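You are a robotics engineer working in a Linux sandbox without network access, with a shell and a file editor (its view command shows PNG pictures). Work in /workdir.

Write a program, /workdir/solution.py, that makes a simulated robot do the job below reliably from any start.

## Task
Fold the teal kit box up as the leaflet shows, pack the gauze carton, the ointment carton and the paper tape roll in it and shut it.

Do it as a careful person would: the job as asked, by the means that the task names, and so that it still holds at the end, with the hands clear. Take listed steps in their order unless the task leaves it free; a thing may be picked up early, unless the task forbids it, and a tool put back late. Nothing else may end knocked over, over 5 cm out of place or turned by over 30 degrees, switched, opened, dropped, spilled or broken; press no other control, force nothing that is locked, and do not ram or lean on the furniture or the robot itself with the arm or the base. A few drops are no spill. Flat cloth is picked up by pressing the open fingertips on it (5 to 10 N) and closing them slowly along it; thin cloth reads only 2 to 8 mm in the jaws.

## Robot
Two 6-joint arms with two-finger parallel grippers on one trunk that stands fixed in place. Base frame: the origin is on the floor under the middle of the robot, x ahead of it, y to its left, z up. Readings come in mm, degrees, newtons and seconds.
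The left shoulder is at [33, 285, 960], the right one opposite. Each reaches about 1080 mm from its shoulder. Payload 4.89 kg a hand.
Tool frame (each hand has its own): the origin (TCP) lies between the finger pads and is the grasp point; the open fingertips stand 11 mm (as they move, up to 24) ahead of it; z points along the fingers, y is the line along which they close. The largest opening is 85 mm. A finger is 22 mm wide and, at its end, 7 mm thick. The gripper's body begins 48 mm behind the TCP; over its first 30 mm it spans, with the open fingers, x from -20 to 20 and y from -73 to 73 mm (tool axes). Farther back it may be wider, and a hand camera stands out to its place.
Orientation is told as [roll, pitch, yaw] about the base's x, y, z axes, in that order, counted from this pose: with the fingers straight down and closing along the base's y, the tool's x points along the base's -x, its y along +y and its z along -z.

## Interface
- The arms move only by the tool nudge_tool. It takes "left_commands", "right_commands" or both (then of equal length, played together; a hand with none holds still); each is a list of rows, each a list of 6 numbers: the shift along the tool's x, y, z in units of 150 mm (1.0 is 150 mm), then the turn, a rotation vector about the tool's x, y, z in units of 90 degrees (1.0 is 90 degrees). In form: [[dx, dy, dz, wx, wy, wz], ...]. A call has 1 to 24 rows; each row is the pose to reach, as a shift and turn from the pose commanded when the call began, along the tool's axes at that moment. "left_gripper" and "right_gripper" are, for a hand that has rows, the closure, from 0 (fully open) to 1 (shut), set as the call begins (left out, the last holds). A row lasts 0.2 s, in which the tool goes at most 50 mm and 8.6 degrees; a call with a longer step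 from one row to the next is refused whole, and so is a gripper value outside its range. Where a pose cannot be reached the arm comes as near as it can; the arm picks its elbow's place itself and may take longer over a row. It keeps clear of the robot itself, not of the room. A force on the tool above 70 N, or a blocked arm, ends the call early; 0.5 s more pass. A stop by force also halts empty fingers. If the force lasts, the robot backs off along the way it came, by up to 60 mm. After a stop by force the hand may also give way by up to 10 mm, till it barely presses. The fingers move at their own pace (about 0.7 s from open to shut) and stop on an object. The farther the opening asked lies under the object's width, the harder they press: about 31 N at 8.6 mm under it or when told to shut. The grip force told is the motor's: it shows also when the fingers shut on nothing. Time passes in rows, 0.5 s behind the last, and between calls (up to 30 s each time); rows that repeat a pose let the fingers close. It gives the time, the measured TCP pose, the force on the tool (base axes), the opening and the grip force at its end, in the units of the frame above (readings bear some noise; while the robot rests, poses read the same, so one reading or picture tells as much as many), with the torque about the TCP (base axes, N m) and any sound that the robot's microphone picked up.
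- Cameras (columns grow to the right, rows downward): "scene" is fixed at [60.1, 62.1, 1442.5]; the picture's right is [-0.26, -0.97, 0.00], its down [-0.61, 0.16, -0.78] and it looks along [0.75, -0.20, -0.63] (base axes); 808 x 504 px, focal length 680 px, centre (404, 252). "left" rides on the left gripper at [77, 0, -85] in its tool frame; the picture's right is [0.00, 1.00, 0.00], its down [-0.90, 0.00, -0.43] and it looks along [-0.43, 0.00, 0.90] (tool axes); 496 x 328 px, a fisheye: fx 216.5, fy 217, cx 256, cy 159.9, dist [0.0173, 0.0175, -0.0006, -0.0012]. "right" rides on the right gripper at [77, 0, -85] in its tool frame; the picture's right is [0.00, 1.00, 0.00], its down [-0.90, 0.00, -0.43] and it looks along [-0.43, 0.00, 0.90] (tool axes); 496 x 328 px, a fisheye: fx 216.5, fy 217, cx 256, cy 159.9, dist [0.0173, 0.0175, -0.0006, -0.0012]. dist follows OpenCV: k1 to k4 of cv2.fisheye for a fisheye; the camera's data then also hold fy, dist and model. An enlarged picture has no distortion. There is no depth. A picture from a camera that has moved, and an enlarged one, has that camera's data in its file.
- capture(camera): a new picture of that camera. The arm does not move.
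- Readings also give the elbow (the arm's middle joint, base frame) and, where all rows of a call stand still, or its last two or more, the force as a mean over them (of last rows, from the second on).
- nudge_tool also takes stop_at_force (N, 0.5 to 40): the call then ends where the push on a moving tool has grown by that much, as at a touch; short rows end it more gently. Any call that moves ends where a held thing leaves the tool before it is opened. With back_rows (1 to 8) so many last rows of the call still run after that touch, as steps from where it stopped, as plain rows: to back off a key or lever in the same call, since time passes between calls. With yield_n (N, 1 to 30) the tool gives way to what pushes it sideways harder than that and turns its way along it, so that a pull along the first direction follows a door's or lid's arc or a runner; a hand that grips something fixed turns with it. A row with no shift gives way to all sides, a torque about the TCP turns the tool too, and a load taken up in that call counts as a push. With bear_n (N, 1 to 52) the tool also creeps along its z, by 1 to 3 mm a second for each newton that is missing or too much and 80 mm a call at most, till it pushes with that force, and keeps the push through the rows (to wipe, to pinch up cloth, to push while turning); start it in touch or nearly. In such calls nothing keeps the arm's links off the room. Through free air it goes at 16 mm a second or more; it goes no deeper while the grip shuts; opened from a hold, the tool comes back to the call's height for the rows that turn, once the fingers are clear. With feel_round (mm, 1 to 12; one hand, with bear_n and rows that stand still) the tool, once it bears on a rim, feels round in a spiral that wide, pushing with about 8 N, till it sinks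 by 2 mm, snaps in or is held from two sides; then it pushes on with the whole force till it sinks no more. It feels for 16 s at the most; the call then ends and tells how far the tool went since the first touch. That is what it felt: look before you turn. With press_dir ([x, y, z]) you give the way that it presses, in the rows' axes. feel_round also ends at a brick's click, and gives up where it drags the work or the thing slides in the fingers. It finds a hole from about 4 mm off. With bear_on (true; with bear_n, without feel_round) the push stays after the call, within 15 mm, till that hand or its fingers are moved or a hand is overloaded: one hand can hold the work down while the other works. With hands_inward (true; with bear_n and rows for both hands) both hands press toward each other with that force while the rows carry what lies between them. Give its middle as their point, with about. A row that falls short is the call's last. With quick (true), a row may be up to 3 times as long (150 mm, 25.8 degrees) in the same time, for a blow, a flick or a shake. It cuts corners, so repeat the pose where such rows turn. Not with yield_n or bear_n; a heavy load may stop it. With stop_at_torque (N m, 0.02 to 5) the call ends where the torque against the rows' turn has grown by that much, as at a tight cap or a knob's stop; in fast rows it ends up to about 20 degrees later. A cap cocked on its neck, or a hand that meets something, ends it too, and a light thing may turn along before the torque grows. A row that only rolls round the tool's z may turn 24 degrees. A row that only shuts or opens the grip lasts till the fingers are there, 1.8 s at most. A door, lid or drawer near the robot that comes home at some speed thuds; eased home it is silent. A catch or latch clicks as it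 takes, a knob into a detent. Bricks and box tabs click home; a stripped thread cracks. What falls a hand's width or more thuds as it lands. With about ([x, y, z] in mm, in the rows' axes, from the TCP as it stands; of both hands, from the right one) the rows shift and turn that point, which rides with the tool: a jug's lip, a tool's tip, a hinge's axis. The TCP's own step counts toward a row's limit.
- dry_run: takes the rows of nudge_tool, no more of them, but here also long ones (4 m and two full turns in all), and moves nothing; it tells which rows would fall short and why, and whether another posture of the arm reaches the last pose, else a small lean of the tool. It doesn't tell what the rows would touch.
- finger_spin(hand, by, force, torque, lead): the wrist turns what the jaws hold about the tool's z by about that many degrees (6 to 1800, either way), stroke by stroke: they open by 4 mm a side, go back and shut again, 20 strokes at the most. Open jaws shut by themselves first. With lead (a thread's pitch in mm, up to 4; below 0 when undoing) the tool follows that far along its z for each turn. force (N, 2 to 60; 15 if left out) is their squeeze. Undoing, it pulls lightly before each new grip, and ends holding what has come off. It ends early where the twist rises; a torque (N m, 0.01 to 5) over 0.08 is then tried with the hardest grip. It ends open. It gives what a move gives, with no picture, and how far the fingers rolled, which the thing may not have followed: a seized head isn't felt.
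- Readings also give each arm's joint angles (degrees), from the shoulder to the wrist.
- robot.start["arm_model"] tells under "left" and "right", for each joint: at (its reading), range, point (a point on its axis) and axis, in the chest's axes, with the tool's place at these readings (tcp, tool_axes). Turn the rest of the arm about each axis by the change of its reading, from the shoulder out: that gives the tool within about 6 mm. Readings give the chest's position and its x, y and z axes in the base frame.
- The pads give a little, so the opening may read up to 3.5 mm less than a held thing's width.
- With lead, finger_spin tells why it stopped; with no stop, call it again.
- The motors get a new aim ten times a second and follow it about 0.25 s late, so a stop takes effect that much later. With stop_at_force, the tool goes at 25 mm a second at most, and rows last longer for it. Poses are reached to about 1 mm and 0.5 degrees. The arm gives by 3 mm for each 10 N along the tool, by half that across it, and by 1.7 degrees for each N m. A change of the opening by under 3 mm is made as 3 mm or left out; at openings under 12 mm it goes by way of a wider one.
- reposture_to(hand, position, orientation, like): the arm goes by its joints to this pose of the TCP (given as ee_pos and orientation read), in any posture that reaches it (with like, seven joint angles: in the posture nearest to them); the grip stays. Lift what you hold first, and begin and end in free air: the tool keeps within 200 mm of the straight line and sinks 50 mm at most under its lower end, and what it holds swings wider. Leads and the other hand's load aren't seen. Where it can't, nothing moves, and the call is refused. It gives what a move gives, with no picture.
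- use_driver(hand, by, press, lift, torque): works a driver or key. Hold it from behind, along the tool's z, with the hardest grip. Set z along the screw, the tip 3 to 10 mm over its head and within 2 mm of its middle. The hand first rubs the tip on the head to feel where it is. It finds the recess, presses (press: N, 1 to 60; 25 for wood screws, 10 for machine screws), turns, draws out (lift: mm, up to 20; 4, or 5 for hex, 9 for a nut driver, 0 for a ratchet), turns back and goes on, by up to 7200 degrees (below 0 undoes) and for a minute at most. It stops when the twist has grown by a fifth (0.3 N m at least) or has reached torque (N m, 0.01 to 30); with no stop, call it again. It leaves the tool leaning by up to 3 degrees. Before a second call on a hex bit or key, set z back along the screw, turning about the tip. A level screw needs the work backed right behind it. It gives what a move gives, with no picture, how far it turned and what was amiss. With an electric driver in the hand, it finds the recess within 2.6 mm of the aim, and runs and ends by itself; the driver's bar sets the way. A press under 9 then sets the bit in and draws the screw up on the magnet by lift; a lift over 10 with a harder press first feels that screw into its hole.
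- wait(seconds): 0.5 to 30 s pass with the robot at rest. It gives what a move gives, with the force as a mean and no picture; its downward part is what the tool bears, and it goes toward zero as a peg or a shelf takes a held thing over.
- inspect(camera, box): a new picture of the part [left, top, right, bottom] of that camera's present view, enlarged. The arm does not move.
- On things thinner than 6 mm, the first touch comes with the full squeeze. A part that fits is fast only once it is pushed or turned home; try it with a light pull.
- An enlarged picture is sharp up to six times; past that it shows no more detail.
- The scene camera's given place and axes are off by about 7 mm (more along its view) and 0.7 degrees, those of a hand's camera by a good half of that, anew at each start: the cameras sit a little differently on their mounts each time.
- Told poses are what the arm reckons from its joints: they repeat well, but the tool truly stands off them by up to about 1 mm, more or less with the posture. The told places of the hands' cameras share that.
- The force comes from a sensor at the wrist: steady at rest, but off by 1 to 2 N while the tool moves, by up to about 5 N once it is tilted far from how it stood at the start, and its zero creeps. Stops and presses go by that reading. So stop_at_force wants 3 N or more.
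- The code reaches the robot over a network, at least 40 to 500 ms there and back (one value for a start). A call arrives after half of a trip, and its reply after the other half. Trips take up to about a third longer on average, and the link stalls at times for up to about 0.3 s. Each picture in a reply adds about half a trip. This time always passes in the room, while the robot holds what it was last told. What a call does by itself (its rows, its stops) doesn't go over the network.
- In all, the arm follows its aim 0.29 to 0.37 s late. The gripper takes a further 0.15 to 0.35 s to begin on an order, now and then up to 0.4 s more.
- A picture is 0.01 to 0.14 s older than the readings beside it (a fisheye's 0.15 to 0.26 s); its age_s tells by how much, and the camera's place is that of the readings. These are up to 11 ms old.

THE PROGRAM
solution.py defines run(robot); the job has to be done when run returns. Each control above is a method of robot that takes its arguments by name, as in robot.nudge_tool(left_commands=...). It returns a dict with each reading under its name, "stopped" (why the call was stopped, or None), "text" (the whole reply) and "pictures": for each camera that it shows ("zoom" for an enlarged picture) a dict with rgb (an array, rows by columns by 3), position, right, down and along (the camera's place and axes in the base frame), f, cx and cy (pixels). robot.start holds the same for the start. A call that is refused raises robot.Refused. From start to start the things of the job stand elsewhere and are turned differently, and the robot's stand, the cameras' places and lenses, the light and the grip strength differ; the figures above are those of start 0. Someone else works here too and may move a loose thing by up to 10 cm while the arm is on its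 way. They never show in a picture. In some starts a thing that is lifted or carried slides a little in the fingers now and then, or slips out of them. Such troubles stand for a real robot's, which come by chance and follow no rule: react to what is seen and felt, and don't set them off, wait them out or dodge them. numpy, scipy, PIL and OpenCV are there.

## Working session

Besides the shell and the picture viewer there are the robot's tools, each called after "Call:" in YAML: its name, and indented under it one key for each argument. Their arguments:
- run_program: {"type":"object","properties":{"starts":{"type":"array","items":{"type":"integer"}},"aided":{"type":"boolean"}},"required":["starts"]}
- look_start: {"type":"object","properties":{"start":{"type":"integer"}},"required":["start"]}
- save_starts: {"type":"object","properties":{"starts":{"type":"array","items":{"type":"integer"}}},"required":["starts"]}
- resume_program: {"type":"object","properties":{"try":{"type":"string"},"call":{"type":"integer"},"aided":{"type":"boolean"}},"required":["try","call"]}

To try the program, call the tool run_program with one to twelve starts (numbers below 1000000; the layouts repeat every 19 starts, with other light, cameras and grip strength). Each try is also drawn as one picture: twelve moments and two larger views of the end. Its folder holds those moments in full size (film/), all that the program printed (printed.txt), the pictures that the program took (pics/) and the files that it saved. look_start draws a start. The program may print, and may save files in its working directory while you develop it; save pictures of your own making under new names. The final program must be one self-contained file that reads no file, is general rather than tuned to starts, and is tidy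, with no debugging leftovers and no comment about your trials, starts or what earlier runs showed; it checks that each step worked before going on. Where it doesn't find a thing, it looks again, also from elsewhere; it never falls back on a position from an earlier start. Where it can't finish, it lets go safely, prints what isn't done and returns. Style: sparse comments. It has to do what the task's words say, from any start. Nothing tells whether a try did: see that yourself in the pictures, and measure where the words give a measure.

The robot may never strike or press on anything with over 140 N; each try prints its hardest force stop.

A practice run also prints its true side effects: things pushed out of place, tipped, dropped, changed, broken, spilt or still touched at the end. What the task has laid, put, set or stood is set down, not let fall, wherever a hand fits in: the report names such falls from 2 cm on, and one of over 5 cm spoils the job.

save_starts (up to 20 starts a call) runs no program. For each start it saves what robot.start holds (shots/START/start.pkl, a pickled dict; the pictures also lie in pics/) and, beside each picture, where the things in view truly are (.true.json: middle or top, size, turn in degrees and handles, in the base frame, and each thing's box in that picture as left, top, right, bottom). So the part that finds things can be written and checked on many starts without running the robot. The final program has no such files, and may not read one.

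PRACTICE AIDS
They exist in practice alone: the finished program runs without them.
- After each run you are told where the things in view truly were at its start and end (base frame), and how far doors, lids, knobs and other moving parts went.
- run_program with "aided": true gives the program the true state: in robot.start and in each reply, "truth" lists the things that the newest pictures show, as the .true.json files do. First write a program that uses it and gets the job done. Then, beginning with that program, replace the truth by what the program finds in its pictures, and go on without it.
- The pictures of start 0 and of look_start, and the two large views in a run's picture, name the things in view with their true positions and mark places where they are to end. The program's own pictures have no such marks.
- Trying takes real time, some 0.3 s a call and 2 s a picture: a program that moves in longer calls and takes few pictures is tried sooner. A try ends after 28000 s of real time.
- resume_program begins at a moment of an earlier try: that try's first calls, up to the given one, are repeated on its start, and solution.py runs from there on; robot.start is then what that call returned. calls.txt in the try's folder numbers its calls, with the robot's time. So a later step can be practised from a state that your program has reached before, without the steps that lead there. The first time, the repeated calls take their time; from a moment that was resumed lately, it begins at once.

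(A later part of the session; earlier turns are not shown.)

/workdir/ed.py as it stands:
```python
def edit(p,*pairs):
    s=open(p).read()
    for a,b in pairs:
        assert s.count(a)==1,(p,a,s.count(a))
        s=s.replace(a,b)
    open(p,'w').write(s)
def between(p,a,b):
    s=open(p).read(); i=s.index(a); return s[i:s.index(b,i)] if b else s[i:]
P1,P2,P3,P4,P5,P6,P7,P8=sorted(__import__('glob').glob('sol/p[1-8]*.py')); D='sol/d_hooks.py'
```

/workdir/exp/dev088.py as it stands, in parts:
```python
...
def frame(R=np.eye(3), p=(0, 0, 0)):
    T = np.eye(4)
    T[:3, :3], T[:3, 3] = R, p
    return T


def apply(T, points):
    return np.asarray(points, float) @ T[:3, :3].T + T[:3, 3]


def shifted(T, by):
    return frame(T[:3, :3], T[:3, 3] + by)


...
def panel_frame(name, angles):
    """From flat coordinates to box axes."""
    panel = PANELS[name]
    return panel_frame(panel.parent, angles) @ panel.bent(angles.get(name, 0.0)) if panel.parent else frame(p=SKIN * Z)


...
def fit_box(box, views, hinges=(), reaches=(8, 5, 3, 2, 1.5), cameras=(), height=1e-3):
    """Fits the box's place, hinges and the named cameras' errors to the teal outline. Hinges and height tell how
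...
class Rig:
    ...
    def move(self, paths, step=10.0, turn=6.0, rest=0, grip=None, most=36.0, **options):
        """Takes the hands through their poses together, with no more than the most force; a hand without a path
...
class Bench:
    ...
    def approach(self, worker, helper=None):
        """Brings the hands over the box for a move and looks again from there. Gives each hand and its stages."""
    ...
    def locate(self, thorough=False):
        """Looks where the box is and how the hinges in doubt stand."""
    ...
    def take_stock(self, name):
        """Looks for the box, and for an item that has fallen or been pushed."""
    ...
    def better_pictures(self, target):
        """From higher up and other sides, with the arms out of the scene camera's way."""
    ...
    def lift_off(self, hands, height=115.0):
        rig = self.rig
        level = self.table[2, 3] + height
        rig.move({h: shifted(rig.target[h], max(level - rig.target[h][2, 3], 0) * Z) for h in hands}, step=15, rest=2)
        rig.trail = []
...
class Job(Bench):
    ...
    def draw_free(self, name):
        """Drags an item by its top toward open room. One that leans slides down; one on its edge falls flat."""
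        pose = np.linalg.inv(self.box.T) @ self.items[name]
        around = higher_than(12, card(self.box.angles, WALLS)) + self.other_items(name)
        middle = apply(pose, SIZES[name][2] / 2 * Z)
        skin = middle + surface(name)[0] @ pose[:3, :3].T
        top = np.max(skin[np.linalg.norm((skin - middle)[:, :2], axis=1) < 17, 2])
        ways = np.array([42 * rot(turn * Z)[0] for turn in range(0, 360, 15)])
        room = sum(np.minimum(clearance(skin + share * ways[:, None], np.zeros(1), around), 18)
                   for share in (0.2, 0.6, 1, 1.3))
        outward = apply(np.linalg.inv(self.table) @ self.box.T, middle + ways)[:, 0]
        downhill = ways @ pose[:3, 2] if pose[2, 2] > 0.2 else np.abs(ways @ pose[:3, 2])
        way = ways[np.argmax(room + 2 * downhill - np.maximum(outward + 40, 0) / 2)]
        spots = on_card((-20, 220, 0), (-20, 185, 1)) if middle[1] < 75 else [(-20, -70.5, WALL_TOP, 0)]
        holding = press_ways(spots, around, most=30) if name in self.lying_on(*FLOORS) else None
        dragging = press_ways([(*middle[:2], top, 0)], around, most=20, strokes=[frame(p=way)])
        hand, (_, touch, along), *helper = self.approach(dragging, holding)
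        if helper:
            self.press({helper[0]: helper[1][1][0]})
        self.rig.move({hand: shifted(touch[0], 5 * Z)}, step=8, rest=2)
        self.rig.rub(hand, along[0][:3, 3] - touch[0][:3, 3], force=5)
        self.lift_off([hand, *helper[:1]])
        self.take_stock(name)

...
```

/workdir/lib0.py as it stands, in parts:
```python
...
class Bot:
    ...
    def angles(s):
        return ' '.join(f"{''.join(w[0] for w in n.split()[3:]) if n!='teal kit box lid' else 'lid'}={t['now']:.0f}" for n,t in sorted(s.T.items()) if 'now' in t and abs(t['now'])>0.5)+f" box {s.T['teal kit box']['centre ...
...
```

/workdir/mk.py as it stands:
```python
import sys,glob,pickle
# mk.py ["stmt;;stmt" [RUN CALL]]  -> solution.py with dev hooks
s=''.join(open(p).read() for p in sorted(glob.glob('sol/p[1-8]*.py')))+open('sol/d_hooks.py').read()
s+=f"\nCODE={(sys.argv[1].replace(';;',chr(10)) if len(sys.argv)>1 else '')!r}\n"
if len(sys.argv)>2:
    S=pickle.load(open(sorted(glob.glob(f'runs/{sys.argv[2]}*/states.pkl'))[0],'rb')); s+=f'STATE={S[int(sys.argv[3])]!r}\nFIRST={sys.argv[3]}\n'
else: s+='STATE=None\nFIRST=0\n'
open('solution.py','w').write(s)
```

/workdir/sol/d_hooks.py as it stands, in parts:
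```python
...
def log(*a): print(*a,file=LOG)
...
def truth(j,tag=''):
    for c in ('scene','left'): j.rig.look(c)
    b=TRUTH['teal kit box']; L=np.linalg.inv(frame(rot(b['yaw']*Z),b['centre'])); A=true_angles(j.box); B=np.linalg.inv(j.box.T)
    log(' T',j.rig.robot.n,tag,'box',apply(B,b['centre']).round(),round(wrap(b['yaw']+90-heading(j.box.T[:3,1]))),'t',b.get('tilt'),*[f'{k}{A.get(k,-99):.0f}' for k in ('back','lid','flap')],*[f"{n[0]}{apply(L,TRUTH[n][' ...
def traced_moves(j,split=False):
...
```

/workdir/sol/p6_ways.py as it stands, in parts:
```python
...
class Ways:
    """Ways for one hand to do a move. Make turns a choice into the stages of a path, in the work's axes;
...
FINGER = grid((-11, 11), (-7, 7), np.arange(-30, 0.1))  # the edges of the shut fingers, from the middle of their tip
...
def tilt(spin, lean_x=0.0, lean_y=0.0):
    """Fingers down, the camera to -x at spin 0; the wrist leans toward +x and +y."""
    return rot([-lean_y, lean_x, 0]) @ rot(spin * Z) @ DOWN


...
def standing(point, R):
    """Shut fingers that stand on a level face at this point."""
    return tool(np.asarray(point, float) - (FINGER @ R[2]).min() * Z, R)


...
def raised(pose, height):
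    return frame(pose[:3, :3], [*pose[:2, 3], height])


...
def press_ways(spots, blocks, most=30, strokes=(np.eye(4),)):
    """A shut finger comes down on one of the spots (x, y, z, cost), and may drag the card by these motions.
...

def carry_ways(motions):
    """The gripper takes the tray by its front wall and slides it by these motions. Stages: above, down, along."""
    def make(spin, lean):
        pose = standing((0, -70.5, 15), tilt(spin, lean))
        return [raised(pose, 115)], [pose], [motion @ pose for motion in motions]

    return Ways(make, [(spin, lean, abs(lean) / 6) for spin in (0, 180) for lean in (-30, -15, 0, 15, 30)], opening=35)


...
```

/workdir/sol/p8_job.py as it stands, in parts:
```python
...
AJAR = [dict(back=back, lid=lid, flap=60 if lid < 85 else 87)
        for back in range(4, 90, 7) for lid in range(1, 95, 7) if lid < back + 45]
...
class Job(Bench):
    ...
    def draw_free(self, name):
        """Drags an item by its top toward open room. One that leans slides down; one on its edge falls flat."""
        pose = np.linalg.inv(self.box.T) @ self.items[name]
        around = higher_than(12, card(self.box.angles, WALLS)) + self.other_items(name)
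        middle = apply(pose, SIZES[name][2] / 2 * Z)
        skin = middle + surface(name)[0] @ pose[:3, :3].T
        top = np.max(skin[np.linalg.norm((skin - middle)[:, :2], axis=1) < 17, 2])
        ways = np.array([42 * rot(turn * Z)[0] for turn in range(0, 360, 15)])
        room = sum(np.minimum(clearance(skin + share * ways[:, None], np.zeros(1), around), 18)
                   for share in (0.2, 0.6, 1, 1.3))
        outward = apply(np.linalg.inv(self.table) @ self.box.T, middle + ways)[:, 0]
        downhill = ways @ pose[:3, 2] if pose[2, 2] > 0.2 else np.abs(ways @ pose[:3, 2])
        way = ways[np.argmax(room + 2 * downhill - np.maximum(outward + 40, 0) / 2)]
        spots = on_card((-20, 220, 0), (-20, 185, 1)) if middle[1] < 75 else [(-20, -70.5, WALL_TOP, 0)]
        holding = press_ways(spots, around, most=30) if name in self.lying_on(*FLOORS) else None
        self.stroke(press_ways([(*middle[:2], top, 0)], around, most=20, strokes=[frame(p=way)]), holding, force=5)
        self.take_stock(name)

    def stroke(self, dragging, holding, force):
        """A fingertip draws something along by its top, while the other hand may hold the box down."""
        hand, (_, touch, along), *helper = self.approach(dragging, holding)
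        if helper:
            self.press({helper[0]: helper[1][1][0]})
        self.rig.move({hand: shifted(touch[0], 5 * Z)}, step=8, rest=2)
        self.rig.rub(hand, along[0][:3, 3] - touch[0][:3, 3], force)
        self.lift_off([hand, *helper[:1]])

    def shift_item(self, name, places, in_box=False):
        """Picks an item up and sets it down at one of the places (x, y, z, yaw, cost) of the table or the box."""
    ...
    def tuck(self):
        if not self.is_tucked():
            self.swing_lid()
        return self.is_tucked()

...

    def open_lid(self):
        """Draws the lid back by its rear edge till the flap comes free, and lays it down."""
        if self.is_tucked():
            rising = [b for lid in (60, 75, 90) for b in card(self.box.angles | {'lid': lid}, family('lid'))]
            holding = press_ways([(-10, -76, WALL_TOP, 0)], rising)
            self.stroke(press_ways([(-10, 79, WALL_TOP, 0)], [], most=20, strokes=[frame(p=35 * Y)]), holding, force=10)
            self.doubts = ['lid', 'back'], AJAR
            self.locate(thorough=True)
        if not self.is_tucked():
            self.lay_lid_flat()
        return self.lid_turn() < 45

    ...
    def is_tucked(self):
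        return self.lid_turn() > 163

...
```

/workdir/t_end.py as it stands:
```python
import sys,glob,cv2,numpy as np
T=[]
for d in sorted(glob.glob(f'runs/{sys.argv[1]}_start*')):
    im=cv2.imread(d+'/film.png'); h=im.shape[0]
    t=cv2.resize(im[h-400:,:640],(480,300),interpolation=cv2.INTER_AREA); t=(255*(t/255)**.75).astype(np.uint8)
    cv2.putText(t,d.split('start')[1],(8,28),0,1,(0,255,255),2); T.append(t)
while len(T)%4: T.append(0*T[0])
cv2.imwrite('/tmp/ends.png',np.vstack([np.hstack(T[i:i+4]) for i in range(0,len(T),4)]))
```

```bash
cd /workdir && PYTHONPATH=. python - <<'E'
from ed import *
edit(P6,('''def carry_ways(motions):''','''def prise_ways(angles):
    """Two shut fingers take a lid that is ajar between them, and the one at the flap lifts it.
    The ways of both. Stages: above, down, in, up, off."""
    def edge(y, turn):
        return apply(panel_frame('lid', angles | {'lid': turn - angles['back']}), (-10, y, 0))

    def ways(points, side):
        def make(spin, lean):
            R = tilt(spin, lean)
            way = [standing(point + side * (FINGER @ R[1]).max() * Y, R) for point in points]
            outside, off = shifted(way[0], 12 * side * Y), shifted(way[-1], 40 * side * Y)
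            return [raised(outside, 115)], [outside], way[:1], way, [off, raised(off, 130)]

        return Ways(make, [(spin, lean, abs(lean) / 8) for spin in (90, 270) for lean in (-30, -15, 0, 15, 30)])

    return ways([edge(258, turn) for turn in (178.5, 174, 169, 164, 159)], -1), ways([edge(121, 180) - 18 * Z], 1)


def carry_ways(motions):'''))
edit(P8,(between(P8,'    def open_lid','        if not self.is_tucked():\n            self.lay'),'''    def open_lid(self):
        """Lifts the lid till its flap comes free, and lays it down."""
        if self.is_tucked():
            lifter, lifting, backer, backing = self.approach(*prise_ways(self.box.angles))
            self.doubts = ['lid', 'back'], AJAR
            for first, second, step in zip(lifting[1:], backing[1:], (15, 3, 4, 12)):
                self.rig.move({lifter: first, backer: second}, step=step, rest=2)
            self.rig.trail = []
            self.locate(thorough=True)
'''),
('''        self.stroke(press_ways([(*middle[:2], top, 0)], around, most=20, strokes=[frame(p=way)]), holding, force=5)
        self.take_stock(name)

    def stroke(self, dragging, holding, force):
        """A fingertip draws something along by its top, while the other hand may hold the box down."""
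''','''        dragging = press_ways([(*middle[:2], top, 0)], around, most=20, strokes=[frame(p=way)])
'''),
('touch[0][:3, 3], force)','touch[0][:3, 3], force=5)'),
('''        self.lift_off([hand, *helper[:1]])
''','''        self.lift_off([hand, *helper[:1]])
        self.take_stock(name)
'''))
E
cat > exp/open2.txt <<'E'
V=j.better_pictures(apply(j.box.T,40*Y))
j.box=fit_box(j.box,V,dict(back=5,lid=5),reaches=(12,8,5,3,2),cameras=j.rig.errors)[0]
truth(j)
traced_moves(j,9)
j.lay_lid_flat=lambda:0
log(j.open_lid())
E
python mk.py "$(cat exp/open2.txt)" ../exp/s151 605
```

```text
(no output)
```

Call:
resume_program:
  try: "091_start151"
  call: 605
  aided: true

```text
start 151: the program ran to its end; ended at 1483 s after 74 calls; force stops 0; side effects: none; picture: runs/103_start151/film.png
truly, at the start (base frame, mm): teal kit box middle [711.0, 257.0, 741.0], turned 118.0 degrees; gauze carton middle [941.0, 173.0, 751.0], turned 136.0 degrees; teal kit box inside top [710.0, 256.0, 743.0], turned 118.0 degrees; ointment carton middle [986.0, 287.0, 750.0], turned -116.0 degrees; paper tape roll middle [323.0, 236.0, 749.0], turned 96.0 degrees; teal kit box left lid wing middle [588.0, 74.0, 741.0], turned to 0.0 degrees (shut 90.0, open 0.0); teal kit box left back ear middle [678.0, 109.0, 741.0], turned to 0.0 degrees (shut 90.0, open 0.0); teal kit box lid middle [542.0, 168.0, 741.0], turned to -0.0 degrees (shut 90.0, open 0.0); teal kit box lid flap middle [463.0, 127.0, 741.0], turned to 0.0 degrees (shut 90.0, open 0.0); teal kit box left side middle [765.0, 155.0, 741.0], turned to 0.0 degrees (shut 90.0, open 0.0); leaflet middle [665.0, 534.0, 873.0], turned -3.0 degrees; teal kit box back wall middle [624.0, 212.0, 741.0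], turned to -0.0 degrees (shut 90.0, open 0.0); teal kit box right lid wing middle [490.0, 260.0, 741.0], turned to 0.0 degrees (shut 90.0, open 0.0); teal kit box right back ear middle [571.0, 314.0, 741.0], turned to 0.0 degrees (shut 90.0, open 0.0); teal kit box right side middle [658.0, 360.0, 741.0], turned to 0.0 degrees (shut 90.0, open 0.0); teal kit box left front ear middle [853.0, 201.0, 741.0], turned to -0.0 degrees (shut 90.0, open 0.0)
truly, at the end (base frame, mm): teal kit box middle [541.0, 283.0, 741.0], turned -59.0 degrees; gauze carton middle [506.0, 297.0, 754.0], turned 30.0 degrees; teal kit box inside top [543.0, 284.0, 743.0], turned -59.0 degrees; ointment carton middle [586.0, 302.0, 753.0], turned 122.0 degrees; paper tape roll middle [514.0, 244.0, 752.0], turned 145.0 degrees; teal kit box lid flap middle [590.0, 312.0, 918.0], turned to 66.1 degrees (shut 90.0, open 0.0); teal kit box left lid wing middle [560.0, 392.0, 845.0], turned to 99.8 degrees (shut 90.0, open 0.0); teal kit box lid middle [618.0, 329.0, 846.0], turned to 51.5 degrees (shut 90.0, open 0.0); teal kit box wall top middle [480.0, 246.0, 790.0], turned to 84.0 degrees (shut 90.0, open 0.0); teal kit box left side middle [494.0, 361.0, 766.0], turned to 90.5 degrees (shut 90.0, open 0.0); teal kit box right lid wing middle [647.0, 247.0, 845.0], turned to 95.4 degrees (shut 90.0, open 0.0); teal kit box inner wall middle [483.0, 248.0, 767.0], turned to 95.1 degrees (shut 90.0, open 0.0); teal kit box front wall middle [477.0, 245.0, 766.0], turned to 89.4 degrees (shut 90.0, open 0.0); teal kit box left back ear middle [569.0, 375.0, 765.0], turned to 89.1 degrees (shut 90.0, open 0.0)
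truly, parts that move: teal kit box left lid wing turns from 90 (shut) to 0 (open) degrees: 0 at the start, 0 to 99.9 on the way, 99.8 at the end; teal kit box left back ear turns from 90 (shut) to 0 (open) degrees: 0 at the start, 0 to 89.1 on the way, 89.1 at the end; teal kit box lid turns from 90 (shut) to 0 (open) degrees: -0 at the start, -0 to 87.8 on the way, 51.5 at the end; teal kit box lid flap turns from 90 (shut) to 0 (open) degrees: 0 at the start, 0 to 101.9 on the way, 66.1 at the end; teal kit box left side turns from 90 (shut) to 0 (open) degrees: 0 at the start, 0 to 90.5 on the way, 90.5 at the end; teal kit box back wall turns from 90 (shut) to 0 (open) degrees: -0 at the start, -0 to 90.5 on the way, 50.5 at the end; teal kit box right lid wing turns from 90 (shut) to 0 (open) degrees: 0 at the start, 0 to 95.5 on the way, 95.4 at the end; teal kit box right back ear turns from 90 (shut) to 0 (open) degrees: 0 at the start, 0 to 91 on the way, 88.9 at the end
```

```bash
cd /workdir && cp final_090.py solution.py; cat runs/103*/log.txt | sed 's/g\[[^]]*\] o\[[^]]*\] //'
```

```text
 T 626  box [2. 1. 2.] 0 t 0 back87 lid88 flap90 p[17,-43] l[-190,-161,404]F[-1,0,0] r[557,-75,415]F[0,0,0]
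#626 open_lid
   plan l[90,0] r[270,30]
 T 629  box [2. 1. 2.] 0 t 0 back87 lid88 flap90 p[17,-43] l[-190,-161,404]F[0,0,0] r[558,-76,404]F[0,0,0]
 635 see -43,-124,-6.1 err [-1.4  1.6] -0.0 0.88/308 sd0.2
 T 638  box [1. 2. 2.] 0 t 0 back87 lid88 flap90 p[17,-43] l[-10,-82,53]F[0,0,1] r[-10,101,35]F[0,0,0]
 T 641  box [1. 3. 3.] -1 t 0 back87 lid88 flap91 p[17,-43] l[-10,-72,53]F[-1,-6,2] r[-9,91,35]F[0,6,0]
 T 644 . box [1. 3. 3.] -1 t 0 back87 lid88 flap91 p[17,-43] l[-10,-72,53]F[-1,-6,2] r[-9,91,35]F[0,6,0]
 T 647 . box [1. 2. 3.] -1 t 0 back87 lid83 flap94 p[17,-42] l[-10,-71,64]F[0,-6,1] r[-9,91,35]F[0,6,0]
 T 650 . box [2. 1. 3.] -1 t 0 back86 lid79 flap95 p[17,-41] l[-10,-69,76]F[-1,-5,2] r[-9,91,34]F[0,5,0]
 T 653 . box [2. 1. 2.] -1 t 0 back85 lid75 flap96 p[17,-43] l[-10,-67,87]F[-1,-6,2] r[-9,91,34]F[0,6,0]
 T 656  box [ 2. -0.  2.] -1 t 0 back84 lid71 flap97 p[17,-43] l[-9,-62,99]F[0,-6,3] r[-9,91,34]F[0,6,0]
 T 659 . box [ 1. -0.  2.] -1 t 0 back54 lid54 flap67 p[16,-43] l[-10,-100,98]F[0,0,0] r[-10,129,35]F[0,0,0]
 T 662  box [ 1. -0.  2.] -1 t 0 back52 lid52 flap67 p[16,-43] l[-9,-101,107]F[0,1,1] r[-10,128,109]F[0,0,0]
 679 see1 -188,-131,31.1 err [-0.5  1.4] 0.1 0.66/821 sd0.3 back=48(50) lid=54(52) flap=60(66)
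False
# 679 end {'front': 89, 'top': 84, 'inner': 95, 'back': 50, 'lid': 52, 'flap': 66, 'ns': 90, 'nbe': 89, 'nw': 95, 'fs': 90, 'fbe': 89, 'fw': 100}
```

```bash
cd /workdir && ls && cmp solution.py final_090.py; grep -n "def open_lid" -A70 sol/p6*.py | head -150
```

```text
__pycache__
arm.py
dev.py
drop.txt
dry.txt
ed.py
exp
fin.py
final_067.py
final_074.py
final_084.py
final_090.py
geo.py
kin.py
ld.py
lg.py
lib0.py
mk.py
mont.py
mv.txt
pics
probe.py
probe2.py
runs
shots
sol
sol_bak035
sol_bak046
sol_bak051
sol_bak062
sol_bak064
sol_bak067
sol_bak070
sol_bak074
sol_bak081
sol_bak090
solution.py
start0
sv
t_all.py
t_ask.py
t_cal.py
t_cal2.py
t_crop.py
t_df.py
t_dry.py
t_e.py
t_end.py
t_far.py
t_fe.py
t_ff.py
t_fit.py
t_fs.py
t_head.py
t_hist.py
t_it.py
t_lf.py
t_lf2.py
t_lf3.py
t_lf4.py
t_lf5.py
t_lst.py
t_mv.py
t_mv2.py
t_mv3.py
t_ol.py
t_ov.py
t_pk.py
t_plan.py
t_rep.py
t_res.py
t_s151.py
t_sill.py
t_st.py
t_sv.py
t_tp.py
t_un.py
t_w.py
t_why.py
t_x.py
tb.py
```

```bash
cd /workdir && export OMP_NUM_THREADS=1 && python t_end.py 091; wc -l sol/*; ls runs | tail -20
```

```text
   144 sol/d_hooks.py
   200 sol/p1_geom.py
   131 sol/p2_arm.py
   253 sol/p3_view.py
   251 sol/p4_room.py
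   292 sol/p5_rig.py
   458 sol/p6_ways.py
   275 sol/p7_bench.py
   664 sol/p8_job.py
  2668 total
090_start147
091_start148
091_start149
091_start150
091_start151
091_start152
091_start153
091_start154
092_start151
093_start151
094_start151
095_start151
096_start151
097_start151
098_start151
099_start151
100_start151
101_start151
102_start151
103_start151
```

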